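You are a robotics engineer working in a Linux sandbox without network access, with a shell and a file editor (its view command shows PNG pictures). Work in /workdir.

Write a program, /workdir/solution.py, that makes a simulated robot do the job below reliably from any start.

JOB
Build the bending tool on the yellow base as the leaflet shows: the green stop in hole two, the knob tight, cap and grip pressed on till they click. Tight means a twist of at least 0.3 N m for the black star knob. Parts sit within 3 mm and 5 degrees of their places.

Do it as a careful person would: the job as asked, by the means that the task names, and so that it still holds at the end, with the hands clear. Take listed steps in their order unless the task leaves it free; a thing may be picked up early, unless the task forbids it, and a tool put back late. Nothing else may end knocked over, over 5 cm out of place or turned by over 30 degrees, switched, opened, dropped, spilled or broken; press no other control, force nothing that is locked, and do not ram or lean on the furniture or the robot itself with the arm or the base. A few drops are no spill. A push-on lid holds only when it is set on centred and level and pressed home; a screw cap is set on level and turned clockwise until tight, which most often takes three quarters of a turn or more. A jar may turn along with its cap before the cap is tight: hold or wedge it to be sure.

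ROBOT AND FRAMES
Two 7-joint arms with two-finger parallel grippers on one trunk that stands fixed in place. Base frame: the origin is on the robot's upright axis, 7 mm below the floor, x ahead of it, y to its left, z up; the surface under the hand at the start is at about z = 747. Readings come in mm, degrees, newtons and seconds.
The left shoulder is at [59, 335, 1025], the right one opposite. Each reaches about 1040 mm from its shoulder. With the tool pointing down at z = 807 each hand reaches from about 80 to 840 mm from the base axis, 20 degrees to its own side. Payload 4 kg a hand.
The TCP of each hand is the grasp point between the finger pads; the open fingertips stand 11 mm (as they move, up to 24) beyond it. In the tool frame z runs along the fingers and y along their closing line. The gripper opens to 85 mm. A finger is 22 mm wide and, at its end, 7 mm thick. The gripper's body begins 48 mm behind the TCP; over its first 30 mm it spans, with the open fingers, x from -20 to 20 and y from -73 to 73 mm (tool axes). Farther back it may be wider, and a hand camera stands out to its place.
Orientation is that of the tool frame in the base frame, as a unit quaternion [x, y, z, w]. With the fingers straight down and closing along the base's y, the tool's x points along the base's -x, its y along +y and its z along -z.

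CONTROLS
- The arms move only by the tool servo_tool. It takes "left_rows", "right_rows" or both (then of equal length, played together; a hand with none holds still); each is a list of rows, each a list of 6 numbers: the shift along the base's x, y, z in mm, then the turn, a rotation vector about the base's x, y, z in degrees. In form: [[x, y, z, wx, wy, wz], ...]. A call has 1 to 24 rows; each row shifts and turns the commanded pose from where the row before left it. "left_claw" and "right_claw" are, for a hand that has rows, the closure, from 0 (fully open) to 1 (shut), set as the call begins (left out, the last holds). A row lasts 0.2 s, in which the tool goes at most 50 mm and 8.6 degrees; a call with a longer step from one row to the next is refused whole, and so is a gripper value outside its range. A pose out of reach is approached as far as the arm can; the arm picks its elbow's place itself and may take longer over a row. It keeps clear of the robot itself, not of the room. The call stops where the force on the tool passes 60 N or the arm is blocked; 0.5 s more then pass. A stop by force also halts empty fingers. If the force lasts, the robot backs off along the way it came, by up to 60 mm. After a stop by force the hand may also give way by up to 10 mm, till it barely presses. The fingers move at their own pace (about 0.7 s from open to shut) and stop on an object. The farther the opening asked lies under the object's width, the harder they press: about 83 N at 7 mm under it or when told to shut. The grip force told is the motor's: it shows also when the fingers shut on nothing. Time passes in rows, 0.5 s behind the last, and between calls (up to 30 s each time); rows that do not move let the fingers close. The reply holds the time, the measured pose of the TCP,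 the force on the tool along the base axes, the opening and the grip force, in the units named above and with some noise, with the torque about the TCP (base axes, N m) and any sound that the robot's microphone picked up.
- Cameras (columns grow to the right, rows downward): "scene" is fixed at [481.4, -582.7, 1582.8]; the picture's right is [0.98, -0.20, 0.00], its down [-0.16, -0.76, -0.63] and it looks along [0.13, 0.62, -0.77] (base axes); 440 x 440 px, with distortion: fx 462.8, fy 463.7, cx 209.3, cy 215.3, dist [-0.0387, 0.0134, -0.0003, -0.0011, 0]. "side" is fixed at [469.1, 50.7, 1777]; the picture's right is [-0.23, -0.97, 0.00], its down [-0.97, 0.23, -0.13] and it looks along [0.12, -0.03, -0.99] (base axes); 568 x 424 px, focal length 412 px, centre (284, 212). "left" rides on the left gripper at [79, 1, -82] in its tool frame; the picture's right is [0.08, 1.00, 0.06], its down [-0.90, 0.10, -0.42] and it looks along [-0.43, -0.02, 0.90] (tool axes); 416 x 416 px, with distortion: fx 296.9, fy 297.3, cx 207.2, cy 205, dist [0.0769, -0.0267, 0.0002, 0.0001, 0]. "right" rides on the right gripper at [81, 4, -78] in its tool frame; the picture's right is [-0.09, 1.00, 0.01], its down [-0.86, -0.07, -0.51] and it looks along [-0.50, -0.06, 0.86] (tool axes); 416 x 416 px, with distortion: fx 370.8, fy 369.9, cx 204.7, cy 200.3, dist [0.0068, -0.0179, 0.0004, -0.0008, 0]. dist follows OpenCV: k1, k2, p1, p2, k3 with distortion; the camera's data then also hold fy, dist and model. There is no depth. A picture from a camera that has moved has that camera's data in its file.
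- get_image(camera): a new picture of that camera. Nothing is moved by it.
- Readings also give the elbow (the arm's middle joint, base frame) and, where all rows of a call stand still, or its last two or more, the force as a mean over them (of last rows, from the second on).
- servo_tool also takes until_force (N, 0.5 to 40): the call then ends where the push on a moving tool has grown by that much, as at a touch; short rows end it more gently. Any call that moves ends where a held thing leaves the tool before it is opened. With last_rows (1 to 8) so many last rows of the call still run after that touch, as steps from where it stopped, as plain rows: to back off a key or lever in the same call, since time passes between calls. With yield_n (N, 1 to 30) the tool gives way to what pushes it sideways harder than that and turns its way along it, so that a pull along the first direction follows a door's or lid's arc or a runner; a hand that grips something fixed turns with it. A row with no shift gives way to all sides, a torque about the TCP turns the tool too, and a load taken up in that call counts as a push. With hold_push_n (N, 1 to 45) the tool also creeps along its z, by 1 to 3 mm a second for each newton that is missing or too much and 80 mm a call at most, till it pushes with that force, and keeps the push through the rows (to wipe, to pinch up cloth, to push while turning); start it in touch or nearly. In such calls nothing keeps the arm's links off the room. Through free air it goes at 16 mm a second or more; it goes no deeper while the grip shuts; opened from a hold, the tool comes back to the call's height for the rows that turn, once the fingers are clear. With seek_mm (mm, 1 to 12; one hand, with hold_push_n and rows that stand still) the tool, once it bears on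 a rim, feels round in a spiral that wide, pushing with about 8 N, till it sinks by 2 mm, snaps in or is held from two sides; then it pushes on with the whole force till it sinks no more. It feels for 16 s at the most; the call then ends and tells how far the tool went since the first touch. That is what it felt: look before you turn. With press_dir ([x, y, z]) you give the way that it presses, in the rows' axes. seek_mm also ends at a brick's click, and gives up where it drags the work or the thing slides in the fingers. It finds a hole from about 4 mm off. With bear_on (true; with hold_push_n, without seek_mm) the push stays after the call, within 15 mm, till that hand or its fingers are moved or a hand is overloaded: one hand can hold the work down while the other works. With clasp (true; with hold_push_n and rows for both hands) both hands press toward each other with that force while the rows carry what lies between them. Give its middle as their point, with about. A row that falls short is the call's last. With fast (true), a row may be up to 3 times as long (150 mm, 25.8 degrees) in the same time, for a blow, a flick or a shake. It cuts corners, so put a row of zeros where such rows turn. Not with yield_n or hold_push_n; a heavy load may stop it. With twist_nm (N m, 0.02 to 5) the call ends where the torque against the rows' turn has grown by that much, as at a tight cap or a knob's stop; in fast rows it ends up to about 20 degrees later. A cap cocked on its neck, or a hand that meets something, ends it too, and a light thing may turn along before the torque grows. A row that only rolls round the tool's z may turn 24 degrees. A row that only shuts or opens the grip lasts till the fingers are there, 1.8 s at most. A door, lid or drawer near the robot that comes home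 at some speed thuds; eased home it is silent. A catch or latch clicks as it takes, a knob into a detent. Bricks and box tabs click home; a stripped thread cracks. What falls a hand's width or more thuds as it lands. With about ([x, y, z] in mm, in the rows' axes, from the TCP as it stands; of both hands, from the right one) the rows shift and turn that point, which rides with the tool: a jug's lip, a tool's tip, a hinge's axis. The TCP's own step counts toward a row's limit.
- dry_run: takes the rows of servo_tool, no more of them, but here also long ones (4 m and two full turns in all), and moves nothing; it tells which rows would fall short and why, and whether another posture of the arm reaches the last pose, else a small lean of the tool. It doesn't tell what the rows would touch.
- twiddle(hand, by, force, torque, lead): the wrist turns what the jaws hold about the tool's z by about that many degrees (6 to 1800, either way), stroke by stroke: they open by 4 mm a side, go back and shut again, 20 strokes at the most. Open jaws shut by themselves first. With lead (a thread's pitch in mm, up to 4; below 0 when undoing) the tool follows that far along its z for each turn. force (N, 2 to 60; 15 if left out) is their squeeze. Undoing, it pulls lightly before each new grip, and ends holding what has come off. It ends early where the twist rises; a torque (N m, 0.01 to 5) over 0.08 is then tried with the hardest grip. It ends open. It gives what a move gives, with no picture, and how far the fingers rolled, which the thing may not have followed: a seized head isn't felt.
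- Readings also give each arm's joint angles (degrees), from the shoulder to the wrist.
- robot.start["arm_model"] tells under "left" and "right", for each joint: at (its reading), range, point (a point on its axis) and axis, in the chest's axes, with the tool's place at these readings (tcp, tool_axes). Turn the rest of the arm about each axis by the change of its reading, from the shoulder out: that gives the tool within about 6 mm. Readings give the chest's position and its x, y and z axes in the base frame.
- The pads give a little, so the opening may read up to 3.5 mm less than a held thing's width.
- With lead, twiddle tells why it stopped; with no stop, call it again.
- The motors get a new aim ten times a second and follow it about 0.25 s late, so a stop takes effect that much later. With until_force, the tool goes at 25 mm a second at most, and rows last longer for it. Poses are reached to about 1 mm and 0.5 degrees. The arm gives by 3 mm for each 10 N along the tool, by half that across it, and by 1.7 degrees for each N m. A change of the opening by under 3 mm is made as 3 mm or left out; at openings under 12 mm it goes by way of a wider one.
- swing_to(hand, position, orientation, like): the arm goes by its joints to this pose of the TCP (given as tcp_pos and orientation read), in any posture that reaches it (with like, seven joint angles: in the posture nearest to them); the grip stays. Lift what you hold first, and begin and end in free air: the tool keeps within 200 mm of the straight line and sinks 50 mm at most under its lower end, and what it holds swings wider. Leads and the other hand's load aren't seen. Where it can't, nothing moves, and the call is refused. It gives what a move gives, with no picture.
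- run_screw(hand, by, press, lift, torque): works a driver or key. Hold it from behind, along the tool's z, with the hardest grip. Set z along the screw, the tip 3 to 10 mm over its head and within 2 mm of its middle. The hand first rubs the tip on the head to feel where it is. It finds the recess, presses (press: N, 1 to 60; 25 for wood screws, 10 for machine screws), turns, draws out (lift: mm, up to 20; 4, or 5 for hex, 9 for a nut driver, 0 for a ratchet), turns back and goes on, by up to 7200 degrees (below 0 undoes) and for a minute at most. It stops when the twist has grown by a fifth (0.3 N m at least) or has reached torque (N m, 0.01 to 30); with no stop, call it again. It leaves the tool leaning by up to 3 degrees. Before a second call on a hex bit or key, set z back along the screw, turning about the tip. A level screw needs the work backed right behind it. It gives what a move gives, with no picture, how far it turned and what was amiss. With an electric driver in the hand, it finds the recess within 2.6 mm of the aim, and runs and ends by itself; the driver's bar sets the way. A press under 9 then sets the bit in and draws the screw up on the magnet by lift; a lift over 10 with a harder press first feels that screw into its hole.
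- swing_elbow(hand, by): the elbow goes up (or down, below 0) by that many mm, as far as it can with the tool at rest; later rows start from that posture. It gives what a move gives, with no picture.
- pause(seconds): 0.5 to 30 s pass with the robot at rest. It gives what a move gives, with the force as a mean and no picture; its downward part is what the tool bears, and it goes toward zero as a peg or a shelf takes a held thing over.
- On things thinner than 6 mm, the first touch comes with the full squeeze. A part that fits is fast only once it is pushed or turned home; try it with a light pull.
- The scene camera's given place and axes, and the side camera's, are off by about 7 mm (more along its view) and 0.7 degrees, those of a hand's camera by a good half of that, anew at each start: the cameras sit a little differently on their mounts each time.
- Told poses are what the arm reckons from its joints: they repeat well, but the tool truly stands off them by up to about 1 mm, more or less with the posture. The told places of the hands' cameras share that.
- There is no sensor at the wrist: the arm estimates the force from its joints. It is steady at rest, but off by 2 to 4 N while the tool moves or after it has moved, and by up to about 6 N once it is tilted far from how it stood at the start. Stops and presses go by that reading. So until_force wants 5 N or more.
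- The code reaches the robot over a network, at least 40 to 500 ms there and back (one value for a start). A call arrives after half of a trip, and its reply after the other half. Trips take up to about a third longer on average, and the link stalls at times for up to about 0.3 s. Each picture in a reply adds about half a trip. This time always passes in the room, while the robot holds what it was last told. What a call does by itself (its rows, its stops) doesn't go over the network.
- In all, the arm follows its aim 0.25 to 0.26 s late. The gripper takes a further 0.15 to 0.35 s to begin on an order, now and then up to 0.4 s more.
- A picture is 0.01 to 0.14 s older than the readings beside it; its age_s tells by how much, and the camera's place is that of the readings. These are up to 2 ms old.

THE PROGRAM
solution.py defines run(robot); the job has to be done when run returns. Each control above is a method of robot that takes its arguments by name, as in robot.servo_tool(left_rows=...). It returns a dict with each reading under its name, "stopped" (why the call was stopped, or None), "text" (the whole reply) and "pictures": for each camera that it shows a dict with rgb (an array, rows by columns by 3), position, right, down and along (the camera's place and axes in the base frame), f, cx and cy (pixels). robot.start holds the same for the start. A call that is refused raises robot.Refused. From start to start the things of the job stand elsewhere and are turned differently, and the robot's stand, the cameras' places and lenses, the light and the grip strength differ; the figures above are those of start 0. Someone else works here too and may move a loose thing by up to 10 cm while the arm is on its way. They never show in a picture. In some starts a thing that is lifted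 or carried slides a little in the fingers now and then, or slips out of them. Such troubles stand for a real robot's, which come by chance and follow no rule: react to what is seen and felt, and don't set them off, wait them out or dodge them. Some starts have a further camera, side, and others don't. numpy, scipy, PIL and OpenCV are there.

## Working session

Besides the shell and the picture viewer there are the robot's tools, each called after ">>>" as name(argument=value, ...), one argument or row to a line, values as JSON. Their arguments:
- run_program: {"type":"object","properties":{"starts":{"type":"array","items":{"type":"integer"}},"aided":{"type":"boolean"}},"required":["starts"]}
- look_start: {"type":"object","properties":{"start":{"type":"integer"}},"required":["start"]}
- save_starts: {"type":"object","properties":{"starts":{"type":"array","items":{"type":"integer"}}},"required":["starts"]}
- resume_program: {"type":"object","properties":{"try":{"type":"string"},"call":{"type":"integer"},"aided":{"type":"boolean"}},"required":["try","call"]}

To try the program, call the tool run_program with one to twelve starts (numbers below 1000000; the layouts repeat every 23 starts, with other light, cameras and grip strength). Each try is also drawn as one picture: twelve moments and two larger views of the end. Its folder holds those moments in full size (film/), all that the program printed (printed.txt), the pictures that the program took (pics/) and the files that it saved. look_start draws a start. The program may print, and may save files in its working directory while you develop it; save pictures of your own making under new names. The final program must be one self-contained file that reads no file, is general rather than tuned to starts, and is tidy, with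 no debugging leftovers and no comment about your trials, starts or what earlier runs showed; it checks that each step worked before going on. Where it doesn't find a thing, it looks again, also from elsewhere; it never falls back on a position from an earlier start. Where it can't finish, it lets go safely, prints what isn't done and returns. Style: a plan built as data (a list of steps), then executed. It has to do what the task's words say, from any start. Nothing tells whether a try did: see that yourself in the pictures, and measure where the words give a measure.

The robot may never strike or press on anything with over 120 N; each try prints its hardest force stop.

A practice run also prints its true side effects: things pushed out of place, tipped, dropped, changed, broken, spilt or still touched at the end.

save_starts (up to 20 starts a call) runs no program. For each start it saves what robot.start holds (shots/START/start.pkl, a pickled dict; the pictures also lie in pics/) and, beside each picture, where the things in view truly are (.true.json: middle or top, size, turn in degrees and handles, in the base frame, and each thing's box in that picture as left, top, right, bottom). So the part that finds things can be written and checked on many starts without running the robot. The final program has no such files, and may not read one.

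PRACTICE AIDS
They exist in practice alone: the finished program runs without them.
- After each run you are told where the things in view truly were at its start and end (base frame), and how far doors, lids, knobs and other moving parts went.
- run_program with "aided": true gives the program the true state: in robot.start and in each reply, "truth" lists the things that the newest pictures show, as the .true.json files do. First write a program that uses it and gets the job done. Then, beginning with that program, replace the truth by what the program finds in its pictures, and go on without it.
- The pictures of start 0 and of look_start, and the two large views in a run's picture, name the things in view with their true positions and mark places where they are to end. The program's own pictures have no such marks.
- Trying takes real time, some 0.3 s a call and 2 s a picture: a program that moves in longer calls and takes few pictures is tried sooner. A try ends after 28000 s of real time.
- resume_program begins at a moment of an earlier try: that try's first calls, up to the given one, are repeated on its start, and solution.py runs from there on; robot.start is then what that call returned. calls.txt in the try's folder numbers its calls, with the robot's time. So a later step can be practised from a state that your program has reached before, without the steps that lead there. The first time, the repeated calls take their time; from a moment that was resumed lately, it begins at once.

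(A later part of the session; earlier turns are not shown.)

>>> run_program(
  starts=[1,7,10,17,22,12],
  aided=true,
)

```text
start 1: the program ran to its end; ended at 1505 s after 813 calls; force stops 0; side effects: none; picture: runs/034_start1/film.png
truly, at the start (base frame, mm): bar stop middle [462.0, 138.0, 770.0], turned -176.0 degrees; thrust ring middle [706.0, 329.0, 748.0], turned -73.0 degrees; bending lever middle [676.0, -126.0, 761.0], turned -160.0 degrees; forming die middle [597.0, 422.0, 748.0], turned 53.0 degrees; thick washer middle [540.0, 277.0, 747.0], turned 122.0 degrees; roller pin middle [729.0, 214.0, 759.0], turned 115.0 degrees; steel roller middle [515.0, 57.0, 746.0], turned -178.0 degrees; black star knob middle [490.0, -104.0, 748.0], turned -87.0 degrees; pin cap middle [749.0, -267.0, 743.0], turned 88.0 degrees; lever grip middle [556.0, -54.0, 749.0], turned 104.0 degrees; plain baluster middle [691.0, -368.0, 827.0], turned -96.0 degrees; twisted baluster middle [749.0, -373.0, 827.0], turned -96.0 degrees; plain baluster middle [807.0, -379.0, 827.0], turned -96.0 degrees; pin holder middle [623.0, 303.0, 744.0], turned -73.0 degrees; bar stand middle [749.0, -373.0, 751.0], turned -96.0 degrees
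truly, at the end (base frame, mm): bar stop middle [630.0, 105.0, 776.0], turned -131.0 degrees; thrust ring middle [651.0, 54.0, 760.0], turned -139.0 degrees; bending lever middle [667.0, -27.0, 793.0], turned -79.0 degrees; forming die middle [651.0, 54.0, 798.0], turned 76.0 degrees; thick washer middle [651.0, 54.0, 813.0], turned 99.0 degrees; roller pin middle [661.0, 3.0, 794.0], turned 29.0 degrees; steel roller middle [661.0, 3.0, 799.0], turned 174.0 degrees; black star knob middle [651.0, 54.0, 827.0], turned -72.0 degrees; pin cap middle [661.0, 3.0, 816.0], turned 175.0 degrees; lever grip middle [684.0, -116.0, 818.0], turned 132.0 degrees; plain baluster middle [691.0, -368.0, 827.0], turned -96.0 degrees; twisted baluster middle [749.0, -373.0, 827.0], turned -96.0 degrees
the die is no longer where it was
The bending tool is built.

start 7: the program ran to its end; ended at 1603 s after 917 calls; force stops 0; side effects: none; picture: runs/034_start7/film.png
truly, at the start (base frame, mm): bar stop middle [487.0, 86.0, 779.0], turned -52.0 degrees; thrust ring middle [764.0, 149.0, 756.0], turned 72.0 degrees; bending lever middle [816.0, -120.0, 780.0], turned -93.0 degrees; forming die middle [508.0, -353.0, 756.0], turned -6.0 degrees; thick washer middle [604.0, 236.0, 755.0], turned 57.0 degrees; roller pin middle [532.0, -82.0, 768.0], turned 31.0 degrees; steel roller middle [514.0, -155.0, 754.0], turned 160.0 degrees; black star knob middle [757.0, -241.0, 756.0], turned 10.0 degrees; pin cap middle [625.0, -223.0, 751.0], turned 70.0 degrees; lever grip middle [810.0, 56.0, 757.0], turned -129.0 degrees; twisted baluster middle [623.0, -515.0, 835.0], turned -53.0 degrees; plain baluster middle [670.0, -481.0, 835.0], turned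 -53.0 degrees; plain baluster middle [577.0, -550.0, 835.0], turned -53.0 degrees; bar stand middle [623.0, -515.0, 759.0], turned -53.0 degrees
truly, at the end (base frame, mm): bar stop middle [659.0, -16.0, 785.0], turned -8.0 degrees; thrust ring middle [666.0, -73.0, 769.0], turned 131.0 degrees; bending lever middle [661.0, -159.0, 804.0], turned -94.0 degrees; forming die middle [666.0, -72.0, 808.0], turned 28.0 degrees; thick washer middle [666.0, -72.0, 824.0], turned 91.0 degrees; roller pin middle [662.0, -127.0, 805.0], turned 27.0 degrees; steel roller middle [663.0, -127.0, 809.0], turned 139.0 degrees; black star knob middle [666.0, -72.0, 840.0], turned -158.0 degrees; pin cap middle [663.0, -127.0, 828.0], turned 40.0 degrees; lever grip middle [655.0, -254.0, 830.0], turned -124.0 degrees; plain baluster middle [577.0, -550.0, 835.0], turned -53.0 degrees; twisted baluster middle [623.0, -515.0, 835.0], turned -53.0 degrees; plain baluster middle [670.0, -481.0, 835.0], turned -53.0 degrees; head rail middle [513.0, -733.0, 763.0], turned -34.0 degrees; bar stand middle [623.0, -515.0, 759.0], turned -53.0 degrees; rail rest middle [513.0, -733.0, 751.0], turned -34.0 degrees
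the left hand was stopped (stopped in row 8 (left hand): the held thing left the tool; the commanded pose is now the measured one)
The bending tool is built.

start 10: the program ran to its end; ended at 1415 s after 809 calls; force stops 0; side effects: none; picture: runs/034_start10/film.png
truly, at the start (base frame, mm): bar stop middle [626.0, 174.0, 776.0], turned -34.0 degrees; thrust ring middle [758.0, 308.0, 751.0], turned 137.0 degrees; bending lever middle [649.0, -122.0, 769.0], turned 14.0 degrees; forming die middle [676.0, 200.0, 756.0], turned 78.0 degrees; thick washer middle [600.0, 281.0, 755.0], turned -107.0 degrees; roller pin middle [694.0, 367.0, 767.0], turned 148.0 degrees; steel roller middle [481.0, -9.0, 754.0], turned 172.0 degrees; black star knob middle [498.0, 82.0, 756.0], turned 180.0 degrees; pin cap middle [756.0, -272.0, 751.0], turned -129.0 degrees; lever grip middle [630.0, -287.0, 757.0], turned 112.0 degrees; pin holder middle [683.0, 281.0, 753.0], turned -90.0 degrees
truly, at the end (base frame, mm): bar stop middle [659.0, 118.0, 782.0], turned -79.0 degrees; thrust ring middle [676.0, 69.0, 767.0], turned 63.0 degrees; bending lever middle [687.0, -9.0, 799.0], turned -81.0 degrees; forming die middle [676.0, 69.0, 803.0], turned -50.0 degrees; thick washer middle [676.0, 69.0, 817.0], turned -118.0 degrees; roller pin middle [683.0, 20.0, 800.0], turned 102.0 degrees; steel roller middle [683.0, 20.0, 804.0], turned 83.0 degrees; black star knob middle [676.0, 69.0, 831.0], turned 85.0 degrees; pin cap middle [683.0, 20.0, 821.0], turned 5.0 degrees; lever grip middle [700.0, -94.0, 823.0], turned -79.0 degrees; head rail middle [661.0, -645.0, 762.0], turned -67.0 degrees; rail rest middle [661.0, -645.0, 752.0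], turned -67.0 degrees; plain baluster middle [767.0, -389.0, 836.0], turned -33.0 degrees
the roller is no longer where it was
The bending tool is built.

start 17: the program ran to its end; ended at 1543 s after 897 calls; force stops 0; side effects: none; picture: runs/034_start17/film.png
truly, at the start (base frame, mm): bar stop middle [451.0, 137.0, 769.0], turned -45.0 degrees; thrust ring middle [746.0, 354.0, 749.0], turned 43.0 degrees; bending lever middle [753.0, -72.0, 762.0], turned -157.0 degrees; forming die middle [449.0, -97.0, 749.0], turned -104.0 degrees; thick washer middle [583.0, 330.0, 748.0], turned 92.0 degrees; roller pin middle [462.0, 262.0, 760.0], turned 147.0 degrees; steel roller middle [825.0, -173.0, 747.0], turned 179.0 degrees; black star knob middle [589.0, 410.0, 749.0], turned -47.0 degrees; pin cap middle [767.0, -213.0, 744.0], turned 74.0 degrees; lever grip middle [620.0, -38.0, 750.0], turned -12.0 degrees; plain baluster middle [656.0, -230.0, 829.0], turned -124.0 degrees; twisted baluster middle [703.0, -263.0, 829.0], turned -124.0 degrees; plain baluster middle [751.0, -296.0, 829.0], turned -124.0 degrees; pin holder middle [664.0, 342.0, 746.0], turned -82.0 degrees; bar stand middle [703.0, -263.0, 753.0], turned -124.0 degrees; lever rest middle [768.0, 113.0, 746.0], turned 124.0 degrees
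truly, at the end (base frame, mm): bar stop middle [627.0, 148.0, 775.0], turned 149.0 degrees; thrust ring middle [642.0, 99.0, 760.0], turned -8.0 degrees; bending lever middle [651.0, 22.0, 792.0], turned -83.0 degrees; forming die middle [642.0, 99.0, 796.0], turned 49.0 degrees; thick washer middle [642.0, 99.0, 810.0], turned 80.0 degrees; roller pin middle [648.0, 50.0, 793.0], turned 56.0 degrees; steel roller middle [648.0, 50.0, 797.0], turned -96.0 degrees; black star knob middle [642.0, 99.0, 824.0], turned -135.0 degrees; pin cap middle [648.0, 50.0, 813.0], turned -151.0 degrees; lever grip middle [662.0, -64.0, 816.0], turned -131.0 degrees; head rail middle [625.0, -547.0, 755.0], turned -101.0 degrees; rail rest middle [625.0, -547.0, 744.0], turned -101.0 degrees
the left hand was stopped (stopped in row 4 (left hand): the held thing left the tool; the commanded pose is now the measured one)
the left hand was stopped (stopped in row 6 (left hand): the held thing left the tool; the commanded pose is now the measured one)
The bending tool is built.

start 22: the program ran to its end; ended at 1724 s after 855 calls; force stops 0; side effects: none; picture: runs/034_start22/film.png
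truly, at the start (base frame, mm): bar stop middle [760.0, 231.0, 778.0], turned -162.0 degrees; thrust ring middle [659.0, 225.0, 757.0], turned 44.0 degrees; bending lever middle [762.0, -125.0, 779.0], turned -108.0 degrees; forming die middle [733.0, 116.0, 757.0], turned -13.0 degrees; thick washer middle [516.0, 127.0, 756.0], turned -53.0 degrees; roller pin middle [842.0, 238.0, 768.0], turned 16.0 degrees; steel roller middle [552.0, -258.0, 755.0], turned -4.0 degrees; black star knob middle [492.0, 40.0, 757.0], turned 180.0 degrees; pin cap middle [468.0, -199.0, 752.0], turned 92.0 degrees; lever grip middle [669.0, -106.0, 758.0], turned 28.0 degrees; plain baluster middle [605.0, -422.0, 836.0], turned -57.0 degrees; twisted baluster middle [557.0, -454.0, 836.0], turned -57.0 degrees; plain baluster middle [508.0, -486.0, 836.0], turned -57.0 degrees; bar stand middle [557.0, -454.0, 760.0], turned -57.0 degrees; lever rest middle [766.0, -158.0, 754.0], turned -100.0 degrees
truly, at the end (base frame, mm): bar stop middle [760.0, 231.0, 778.0], turned -162.0 degrees; thrust ring middle [608.0, -33.0, 769.0], turned 1.0 degrees; bending lever middle [604.0, -115.0, 802.0], turned -92.0 degrees; forming die middle [608.0, -33.0, 806.0], turned -4.0 degrees; thick washer middle [608.0, -33.0, 821.0], turned -110.0 degrees; roller pin middle [606.0, -85.0, 803.0], turned 69.0 degrees; steel roller middle [606.0, -85.0, 807.0], turned -7.0 degrees; black star knob middle [608.0, -33.0, 836.0], turned 30.0 degrees; pin cap middle [606.0, -85.0, 825.0], turned 77.0 degrees; lever grip middle [669.0, -106.0, 758.0], turned 28.0 degrees; plain baluster middle [508.0, -486.0, 836.0], turned -57.0 degrees; twisted baluster middle [557.0, -454.0, 836.0], turned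 -57.0 degrees; plain baluster middle [605.0, -422.0, 836.0], turned -57.0 degrees; head rail middle [436.0, -686.0, 763.0], turned -48.0 degrees; rail rest middle [436.0, -686.0, 752.0], turned -48.0 degrees; bar stand middle [557.0, -454.0, 760.0], turned -57.0 degrees
the left hand was stopped (stopped in row 5 (left hand): the held thing left the tool; the commanded pose is now the measured one)
neither hand can take the grip to its seat
neither hand can take the grip to its seat
neither hand can take the grip to its seat
neither hand can take the grip to its seat
neither hand can take the grip to its seat
neither hand can take the grip to its seat
Not done: press the grip, fit the stop, straighten the lever

start 12: the program ran to its end; ended at 1949 s after 1079 calls; force stops 0; side effects: none; picture: runs/034_start12/film.png
truly, at the start (base frame, mm): bar stop middle [541.0, 217.0, 771.0], turned -41.0 degrees; thrust ring middle [763.0, 115.0, 750.0], turned -88.0 degrees; bending lever middle [704.0, -250.0, 765.0], turned -104.0 degrees; forming die middle [539.0, -128.0, 750.0], turned 115.0 degrees; thick washer middle [598.0, 109.0, 749.0], turned -70.0 degrees; roller pin middle [726.0, 9.0, 761.0], turned 21.0 degrees; steel roller middle [507.0, 110.0, 748.0], turned -77.0 degrees; black star knob middle [613.0, -223.0, 750.0], turned -81.0 degrees; pin cap middle [564.0, -231.0, 745.0], turned -144.0 degrees; lever grip middle [892.0, 152.0, 751.0], turned 143.0 degrees; plain baluster middle [530.0, -529.0, 830.0], turned -75.0 degrees; twisted baluster middle [586.0, -514.0, 830.0], turned -75.0 degrees; plain baluster middle [642.0, -499.0, 830.0], turned -75.0 degrees; bar stand middle [586.0, -514.0, 754.0], turned -75.0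 degrees; lever rest middle [745.0, -288.0, 747.0], turned -100.0 degrees; pin holder middle [680.0, 112.0, 747.0], turned -88.0 degrees
truly, at the end (base frame, mm): bar stop middle [541.0, 217.0, 771.0], turned -41.0 degrees; thrust ring middle [649.0, -78.0, 761.0], turned -116.0 degrees; bending lever middle [634.0, -156.0, 793.0], turned -101.0 degrees; forming die middle [649.0, -79.0, 797.0], turned 161.0 degrees; thick washer middle [649.0, -78.0, 812.0], turned -67.0 degrees; roller pin middle [639.0, -127.0, 794.0], turned 94.0 degrees; steel roller middle [569.0, -21.0, 754.0], turned 124.0 degrees; black star knob middle [649.0, -79.0, 826.0], turned -67.0 degrees; pin cap middle [564.0, -231.0, 745.0], turned -144.0 degrees; lever grip middle [892.0, 152.0, 751.0], turned 143.0 degrees; plain baluster middle [530.0, -529.0, 830.0], turned -75.0 degrees; twisted baluster middle [586.0, -514.0, 830.0], turned -75.0 degrees; plain baluster middle [642.0, -499.0, 830.0], turned -75.0 degrees; bar stand middle [586.0, -514.0, 754.0], turned -75.0 degrees; head rail middle [428.0, -739.0, 757.0], turned -66.0 degrees; rail rest middle [428.0, -739.0, 746.0], turned -67.0 degrees
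the lever would not go onto the post
the right hand was stopped (stopped in row 10 (right hand): the held thing left the tool; the commanded pose is now the measured one)
the lever would not go onto the post
the right hand was stopped (stopped in row 4 (right hand): the held thing left the tool; the commanded pose is now the measured one)
the fingers did not close on the washer
the knob does not sit where a hand can turn it
the right hand was stopped (stopped in row 16 (right hand): the held thing left the tool; the commanded pose is now the measured one)
neither hand can take the roller to its seat
neither hand can take the roller to its seat
neither hand can take the roller to its seat
neither hand can take the roller to its seat
neither hand can take the roller to its seat
Not done: fit the roller, press the cap, press the grip, fit the stop, straighten the lever
```

```bash
cd /workdir && for s in 1 7 10 17 22; do echo == $s; grep -E "dip|heel" runs/034_start$s/log.txt | awk '{$1="";$2="";print}' | cut -c1-60 | tr '\n' ';'; echo; grep -E "^\[[0-9]+ [0-9]+s\] (fit|aside) |SETBACK|SLID|thud|found" runs/034_start$s/log.txt | grep -B1 -A1 -E "left the tool|thud" | cut -c1-110; done; echo == 12; sed -n '/fit lever/,$p' runs/034_start12/log.txt | grep -v -E "parked|track|sight|hover|  lever|  twist|  shut \[" | cut -c1-135 | head -120
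```

```text
== 1
  dip [0. 0. 0.] -5 -0.01 [ 0.02 -0.51 50.69] [-2. 1.8 -6.5];  dip [0. 0. 0.] 5 0.23 [-0.03 -0.3 40.09] [-1.6 0.6 -6. ] e;  dip [0. 0. 0.] 12 0.64 [ 0.08 -0.22 33.19] [-1.9 0.6 -6.7];
== 7
  dip [0. 0. 0.] -5 0.02 [-0.37 -0.26 52.72] [ 0.3 0.1 -6.9];  dip [0. 0. 0.] 5 0.68 [ 0.02 0.07 42.42] [-1.1 1.2 -5.9] e;  dip [0. 0. 0.] 12 1.88 [ 0.23 -0.12 37.02] [-0.5 1. -7.6] ;  dip [0.9 0. 0. ] -5 -0.12 [-0.32 -0.41 52.71] [ 0.8 0.2 -6;  dip [0.9 0. 0. ] 5 2.86 [ 0.26 0.02 42.41] [-1.2 -1.8 -4.7;  dip [0.28 0.86 0. ] -5 0.08 [-0.38 -0.33 52.03] [-1.5 -1.9;  dip [0.28 0.86 0. ] 5 2.55 [ 0.61 -0.27 42.33] [-0.7 -3.7 ;  dip [-0.73 0.53 0. ] -5 0.03 [-0.41 -0.87 52.25] [-0.8 -0.;  dip [-0.73 0.53 0. ] 5 0.20 [-0.28 0.34 41.95] [ 0.4 -1.7 ;  dip [-0.73 0.53 0. ] 12 0.93 [ 0.06 -0.24 34.65] [ 0.6 -2.;  heel 27.60 -1.74 [ 0.46 0.64 -28.55] [-1. -1. 3.7] left -9;
[95 170s] fit ring left cost 0.84 pick yaw -61 slant 24 [648.  27.   6.  46. -59.] place [666. -72. 773.] yaw 
[113 204s] SETBACK the left hand was stopped (stopped in row 8 (left hand): the held thing left the tool; the 
[131 241s] found ring [718.1   56.74 743.2 ] 0.00 0.70 err [ 0.1 -0.3 -0.6] tilt 0
== 10
  dip [0. 0. 0.] -5 -0.02 [-0.14 0.08 48.18] [ -1.2 -1.1 -11;  dip [0. 0. 0.] 5 0.22 [-0.18 0.49 38.48] [ 1.7 0.1 -10.4] ;  dip [0. 0. 0.] 12 0.26 [-0.42 0.22 31.28] [ 2.2 -0.2 -11. ;
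== 17
  dip [0. 0. 0.] -5 -0.04 [-0.12 -0.2 48.56] [ 1. -1.4 -1.8];  dip [0. 0. 0.] 5 -0.04 [-0.22 -0.18 38.46] [ 1.2 -2.1 -3.3;  dip [0. 0. 0.] 12 0.02 [-0.31 -0.07 31.16] [ 1.3 -1.5 -2.6;
[97 173s] fit ring left cost 0.53 pick yaw 32 slant 12 [633.  30.  28.  52.  50.] place [641.  99. 764.] yaw -
[115 204s] SETBACK the left hand was stopped (stopped in row 4 (left hand): the held thing left the tool; the 
[133 240s] found ring [730.74 330.03 740.69] 0.00 0.73 err [-0.2  0.   0.4] tilt 0
--
[783 1339s] fit stop left cost 0.22 pick yaw -28 slant 0 [446.  53.  24.  39.  21.] place [626. 149. 743.] yaw
[800 1364s] SETBACK the left hand was stopped (stopped in row 6 (left hand): the held thing left the tool; the
[818 1400s] found stop [549.21 166.38 750.99] 90.00 0.63 err [-0.   0.3 -0. ] tilt 90
== 22
  dip [0. 0. 0.] -5 -0.02 [ 0.15 -0.65 50.52] [-0.5 -0.2 -3.;  dip [0. 0. 0.] 5 0.82 [-0.29 -0.18 40.12] [ 0.8 -1.2 -2.8];  dip [0. 0. 0.] 12 0.98 [-0.37 -0.39 33.52] [ 2.5 1.9 -1.7];  heel 30.53 -1.71 [ 0.35 0.56 -31.33] [ 1.4 -0.3 1.1] left ;
[248 515s] fit die left cost 0.22 pick yaw -5 slant 12 [648.  28.  23.  52.  27.] place [607. -33. 794.] yaw -
[262 544s] SETBACK the left hand was stopped (stopped in row 5 (left hand): the held thing left the tool; the 
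[280 587s] found die [731.48 109.14 744.19] 0.00 0.66 err [-0.5 -0.9 -1. ] tilt 0
== 12
[204 377s] fit lever right cost 0.95 pick yaw 76 slant 15 [569.  37.  29.  35.  46.] place [649. -79. 765.] yaw 79 slant 0 [609.  37.  
[216 400s]    shut 0.06 34.40 34.32 80.5 [0.42 0.28 0.  ] 0.33 err [0.7 1.  0. ] tilt 16
[220 406s]    hold 0.04 -1.36 0.64 34.40 -7.20 err [ 1.1 -0.3 -0.2] tilt 16
[225 413s]    hold 4.58 -1.36 0.47 33.90 -5.80 err [-2.4  0.2 -2.4] tilt 0
[225 413s]    SLID
[228 416s]    hold 1.64 -1.36 0.26 33.90 -4.70 err [-2.4 -0.6  5.4] tilt 0
[228 416s]    SLID
[231 419s]    hold 0.41 -1.36 0.20 33.90 -4.60 err [-2.5 -0.5  7.7] tilt 0
[237 425s]    dip [0. 0. 0.] -5 -18.28 [ 0.64 -0.05 48.55] [-0.7  2.9 -6.8] err [-1.  -2.2 -7.7] tilt 0
[237 425s] SETBACK the lever would not go onto the post 
[241 435s] !! stopped stopped in row 10 (right hand): the held thing left the tool; the commanded pose is now the measured one [578.8, 
[241 435s] !! heard thud
[241 435s] SETBACK the right hand was stopped (stopped in row 10 (right hand): the held thing left the tool; the commanded pose is now 
[244 442s] == step 1 lever
[258 471s] found lever [ 729.23 -311.22  742.96] 14.31 0.71 err [ 0.7 -0.3 -0.6] tilt 14
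[265 483s] locate die [ 538.68 -127.52  738.95] [ 0.04  0.12 -0.06] 0.70 [0.72] err [-0.3  0.5  0.2] tilt 0
[272 493s] locate knob [ 493.23 -200.62  738.96] [ 0.23  0.16 -0.09] 0.77 [0.72] err [0.2 0.4 0.2] tilt 0
[279 506s] locate pin [726.27   9.7  739.57] [0.08 0.39 0.55] 0.57 [0.45] err [0.3 0.7 0.7] tilt 0
[286 519s] locate cap [ 564.08 -230.86  738.5 ] [-0.27 -0.21 -0.52] 0.73 [0.79] err [0.1 0.1 0.1] tilt 0
[297 539s] locate lever [ 729.04 -311.39  743.26] [-0.2  -0.17  0.3 ] 0.70 [0.75] err [ 0.4 -0.2  0. ] tilt 14
[297 539s] fit lever right cost 1.65 pick yaw 37 slant 20 [631.  30.  37.  69.  12.] place [649. -79. 765.] yaw 79 slant 20 [666.  27. 
[309 559s]    shut -0.34 33.90 34.32 80.0 [-0.08 -0.03  0.  ] 0.57 err [ 0.2 -0.3  0. ] tilt 14
[313 564s]    hold 3.52 -0.10 0.56 33.60 -3.60 err [-6.  -0.4 -1.4] tilt 14
[313 564s]    SLID
[316 569s]    hold -0.75 -0.10 0.49 33.60 -4.80 err [-4.7 -0.8  2.5] tilt 1
[319 573s]    hold -0.80 -0.10 0.54 33.60 -3.20 err [-5.4 -0.6  2.7] tilt 1
[322 576s]    hold 3.29 -0.10 0.32 33.60 -3.10 err [-5.  -0.8  2.2] tilt 1
[322 576s]    SLID
[328 582s]    dip [0. 0. 0.] -5 0.89 [-0.33 -0.51 48.69] [ 0.   2.5 -0.2] err [-1.5 -4.1 -4. ] tilt 6
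[331 586s]    dip [0. 0. 0.] 5 4.08 [ 0.22 -0.2  38.49] [ 0.9 -0.8  2.1] err [-1.3 -2.7 -3.2] tilt 15
[334 590s]    dip [0.9 0.  0. ] -5 4.93 [ 0.32  0.14 47.28] [-0.1 -0.3 -4.5] err [-1.5 -4.1 -4.3] tilt 11
[337 593s]    dip [0.28 0.86 0.  ] -5 0.31 [ 0.59  0.18 48.39] [ 1.2 -0.8 -0.1] err [-1.7 -4.6 -4.3] tilt 6
[340 596s]    dip [0.28 0.86 0.  ] 5 6.04 [ 0.33  0.44 38.49] [ 0.4 -1.2  2.7] err [-2.5 -3.3 -4.2] tilt 15
[343 600s]    dip [-0.73  0.53  0.  ] -5 1.65 [ 0.43  0.32 47.52] [ 2.   0.5 -3.7] err [-2.4 -4.8 -4. ] tilt 9
[343 600s] SETBACK the lever would not go onto the post 
[356 635s] == step 1 lever
[363 648s] locate die [ 538.73 -127.16  739.59] [0.05 0.36 0.57] 0.69 [0.74] err [-0.3  0.8  0.9] tilt 0
[370 659s] locate knob [ 493.05 -200.89  738.94] [-0.17 -0.27 -0.11] 0.81 [0.75] err [0.  0.1 0.2] tilt 0
[377 671s] locate pin [726.2    9.63 739.68] [-0.06 -0.08  0.67] 0.61 [0.48] err [0.2 0.6 0.8] tilt 0
[384 684s] locate cap [ 564.37 -230.69  738.41] [ 0.29  0.17 -0.61] 0.77 [0.81] err [ 0.4  0.3 -0. ] tilt 0
[395 706s] locate lever [486.47 -53.35 740.2 ] [ 2.82 -6.82  2.69] 0.71 [0.8] err [ 0.2  0.  -0.3] tilt 5
[395 706s] fit lever right cost 1.91 pick yaw -60 slant 5 [ 531.   42.   27.   48. -125.] place [649. -79. 765.] yaw 79 slant 0 [609.  
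[407 724s]    shut 0.43 34.40 34.32 81.2 [ 0.11 -0.09  0.  ] 0.52 err [ 0.1  0.1 -0.3] tilt 5
[411 730s]    hold -0.06 -0.08 0.62 34.40 -5.00 err [-0.1 -0.2  0.2] tilt 5
[416 739s]    hold -0.13 -0.08 0.55 34.40 -5.10 err [-0.4 -0.4 -0.6] tilt 0
[419 742s]    hold -0.15 -0.08 0.55 34.40 -5.40 err [ 0.3 -0.2 -0.1] tilt 0
[422 745s]    hold -0.20 -0.08 0.54 34.40 -3.90 err [-0.2  0.6 -0.7] tilt 0
[428 752s]    dip [0. 0. 0.] -5 0.01 [-0.34  0.46 48.39] [ 2.2  2.6 -2.8] err [-0.3 -0.2 -0. ] tilt 0
[431 756s]    dip [0. 0. 0.] 5 0.06 [-0.15 -0.01 38.49] [ 0.5  2.6 -5.2] err [ 0.2 -0.3  0.1] tilt 0
[434 759s]    dip [0. 0. 0.] 12 0.02 [-0.34 -0.05 31.39] [ 0.7  2.1 -3.9] err [ 0.2 -0.1 -0. ] tilt 0
[435 764s]    poke 0 -2.01 [ 0.02  0.15 -2.01] [ 0.3  2.3 -1.8]
[448 788s] inspect lever [0.12 0.5  0.22] 0.20 1.25 0.72 err [0.3 0.6 0. ] tilt 1
[448 788s] == step 2 die
[455 799s] locate die [ 539.04 -127.4   739.08] [ 0.31 -0.24  0.07] 0.75 [0.74] err [0.  0.6 0.4] tilt 0
[455 799s] fit die right cost 0.16 pick yaw -9 slant 0 [525.  42.  22.  44. -50.] place [649. -79. 786.] yaw -26 slant 0 [650.  32.  16
[467 818s]    shut 0.32 46.70 47.01 78.0 [-0.25  0.27  0.  ] 0.48 err [-0.9 -0.3  0.3] tilt 0
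[471 824s]    hold -0.11 -0.03 0.53 46.70 -3.50 err [-0.3  0.2 -0.3] tilt 0
[472 826s] !! stopped stopped in row 4 (right hand): the held thing left the tool; the commanded pose is now the measured one [538.7, -
[472 826s] SETBACK the right hand was stopped (stopped in row 4 (right hand): the held thing left the tool; the commanded pose is now t
[476 835s] UNWIND right [-16.5  17.6  21.8  83.7  -6.8  79.8   8.5]
[477 839s] == step 2 die
[491 868s] found die [ 542.87 -124.46  738.62] 0.00 0.71 err [-0.1  0.5 -0.1] tilt 0
[498 879s] locate die [ 543.   -124.52  739.13] [ 0.13 -0.06  0.51] 0.72 [0.71] err [-0.   0.5  0.4] tilt 0
[498 879s] fit die right cost 0.16 pick yaw -10 slant 0 [530.  42.  22.  45. -50.] place [649. -79. 786.] yaw 34 slant 0 [650.  32.  16
[510 899s]    shut -0.08 46.40 47.01 77.9 [-0.15  0.33  0.  ] 0.47 err [-0.6 -0.2  0.3] tilt 0
[514 905s]    hold -0.13 -0.03 0.54 46.40 -2.70 err [-0.5 -0.6  0.1] tilt 0
[519 911s]    hold -0.07 -0.03 0.56 46.40 -3.70 err [-0.4 -0.7 -0.3] tilt 0
[522 915s]    hold -0.09 -0.03 0.58 46.40 -2.60 err [-0.1 -0.3  0. ] tilt 0
[525 918s]    hold -0.05 -0.03 0.57 46.40 -1.60 err [-0.5 -0.5  0.1] tilt 0
[528 926s]    poke 0 0.03 [-0.41 -0.16  0.03] [-0.4  1.3 -1.1]
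[537 940s] inspect die [ 0.23 -0.08  0.4 ] 1.11 0.00 0.76 err [0.2 0.3 0.7] tilt 1
[537 940s] == step 3 washer
[544 952s] locate washer [597.43 108.86 747.17] [-0.31 -0.01  0.15] 0.85 [0.84] err [-0.6 -0.1  1. ] tilt 0
[544 952s] fit washer right cost 0.21 pick yaw 28 slant 12 [637.  30.  23.  50. -26.] place [649. -79. 809.] yaw 34 slant 12 [591.  42.
[556 973s]    shut 0.39 31.70 31.97 80.3 [ 0.37 -0.05  0.  ] 0.69 err [-0.3 -0.6  1. ] tilt 0
[560 978s]    hold -0.00 -0.00 0.63 31.70 -2.00 err [ 0.  -0.1 -0.7] tilt 0
[565 986s]    hold 0.10 -0.00 0.74 31.70 -1.80 err [-0.3  0.1 -1.4] tilt 0
[568 989s]    hold 0.09 -0.00 0.78 31.70 1.10 err [ 0.1 -0.3 -1.3] tilt 0
[571 992s]    hold 0.11 -0.00 0.75 31.70 0.30 err [ 0.1  0.5 -1.3] tilt 0
[574 998s]    poke 0 0.25 [0.58 0.38 0.35] [ 0.8  0.1 -0.3]
[583 1014s] inspect washer [0.9  0.32 3.44] 0.62 0.00 0.71 err [-0.1 -0.3  2.9] tilt 1
[583 1014s] in place washer right cost 0.18 pick yaw 35 slant 0 [655.  34.  16.  70.   3.] place [650. -78. 812.] yaw 35 slant 0 [655. 
[595 1034s] SETBACK the fingers did not close on the washer 
[599 1043s] == step 3 washer
[606 1057s] inspect washer [-0.58  0.4   1.23] 0.34 0.00 0.69 err [-0.6 -0.2  0.6] tilt 1
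[606 1057s] == step 4 knob
[613 1070s] locate knob [ 493.02 -200.76  738.64] [-0.03  0.13 -0.4 ] 0.83 [0.74] err [ 0.   0.3 -0.1] tilt 0
[613 1070s] fit knob right cost 0.06 pick yaw 91 slant 0 [457.  49.  26.  37.  50.] place [649. -79. 822.] yaw 109 slant 0 [658.  35.  
[625 1089s]    shut 0.26 35.20 35.26 80.6 [ 0.05 -0.37 -0.  ] 0.73 err [ 0.2 -0.   0.3] tilt 0
[629 1094s]    hold 0.03 0.00 0.69 35.20 -2.90 err [-0.7 -0.  -0.5] tilt 0
[632 1099s]    hold 0.00 0.00 0.67 35.20 -1.80 err [ 0.3  0.1 -0.6] tilt 0
[635 1103s]    hold 0.04 0.00 0.66 35.20 -0.20 err [-0.4 -0.1 -0.6] tilt 0
[638 1106s]    hold 0.04 0.00 0.65 35.20 1.10 err [-0.3  0.6 -0.6] tilt 0
[640 1109s]    poke 0 1.31 [ 0.04 -0.22  1.31] [-0.2 -0.4  0.3]
[649 1125s] inspect knob [ 0.06 -0.27 10.87] -0.10 0.00 0.69 err [0.  0.1 0.4] tilt 0
[649 1125s] SETBACK the knob does not sit where a hand can turn it 
[653 1133s] == step 4 knob
[653 1133s] fit knob right cost 0.14 pick yaw 109 slant 0 [659.  35.  15.  73.  77.] place [649. -79. 822.] yaw 109 slant 0 [658.  35. 
[665 1154s]    shut -0.69 35.50 35.26 80.5 [-0.07 -0.16 -0.  ] 0.69 err [0.  0.7 0.4] tilt 0
[669 1160s]    hold 0.01 0.02 0.68 35.50 -0.80 err [ 0.8  0.3 -1.1] tilt 0
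[672 1162s]    hold -0.01 0.02 0.69 35.50 -0.30 err [ 0.1 -0.4 -0.6] tilt 0
[675 1166s]    hold 0.02 0.02 0.69 35.50 2.00 err [ 0.5  0.1 -0.7] tilt 0
[678 1169s]    hold 0.03 0.02 0.67 35.50 1.90 err [ 0.7  0.2 -0.7] tilt 0
[680 1172s]    poke 0 1.96 [-0.22  0.39  1.96] [0.2 2.6 2.3]
[689 1187s] inspect knob [ 0.05 -0.12 10.74] 0.58 0.00 0.71 err [0.  0.3 0.3] tilt 0
[689 1187s]    stroke right 180 109.59 0.00
[828 1511s] inspect knob [-0.23  0.29  0.32] 5.74 0.00 0.68 err [-0.3  0.7 -0.2] tilt 0
[828 1511s] == step 5 pin
[842 1532s] locate pin [726.23   9.46 739.48] [ 0.03 -0.16  0.46] 0.59 [0.5] err [0.2 0.5 0.6] tilt 0
[842 1532s] fit pin right cost 0.70 pick yaw 4 slant 24 [636.  29.  40.  42. -52.] place [ 640. -127.  772.] yaw 79 slant 25 [564.  41.
[854 1554s]    shut -0.52 11.20 11.28 80.8 [-0.06 -0.45 -0.  ] 0.49 err [-0.5 -0.   0.1] tilt 1
[858 1560s]    hold -0.27 0.24 0.55 11.20 -0.80 err [-1.1  0.3 -0.2] tilt 1
[863 1570s]    hold -0.05 0.24 0.61 11.20 -0.60 err [-0.7 -0.1 -0.8] tilt 1
[866 1574s]    hold -0.13 0.24 0.66 11.20 1.60 err [-0.7  0.1 -0.5] tilt 1
[869 1577s]    hold -0.12 0.24 0.63 11.20 1.10 err [-0.7  0.2 -0.5] tilt 1
[872 1582s]    poke 0 -0.89 [ 0.15  0.22 -0.89] [1.1 1.1 3. ]
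[881 1598s] inspect pin [-0.11  0.18  0.64] 2.96 0.90 0.69 err [0.3 0.2 1.1] tilt 1
[881 1598s] == step 6 roller
[895 1621s] locate roller [507.09 110.25 739.47] [-0.23  0.41  0.71] 0.55 [0.63] err [0.1 0.3 0.9] tilt 0
[895 1621s] fit roller right cost 0.45 pick yaw 136 slant 12 [635.  30.  30.  64.  69.] place [ 639. -127.  788.] yaw -71 slant 13 [624
```

```bash
cd /workdir && wc -l src/*.py && cat build.sh && ls runs | tail -20
```

```text
   88 src/a_geom.py
  100 src/b_shape.py
   44 src/c_parts.py
  171 src/d_view.py
   85 src/e_fit.py
  185 src/f_arm.py
  227 src/g_find.py
  228 src/h_plan.py
  664 src/i_job.py
 1792 total
#!/bin/sh
# build.sh [extra.py]: concatenates the sources (and an optional development tail) into solution.py
cd /workdir && cat src/*.py $1 > solution.py && python -m py_compile solution.py
032_start4
032_start5
032_start6
032_start7
032_start8
033_start15
033_start16
033_start17
033_start18
033_start19
033_start20
033_start21
033_start22
033_start7
034_start1
034_start10
034_start12
034_start17
034_start22
034_start7
```

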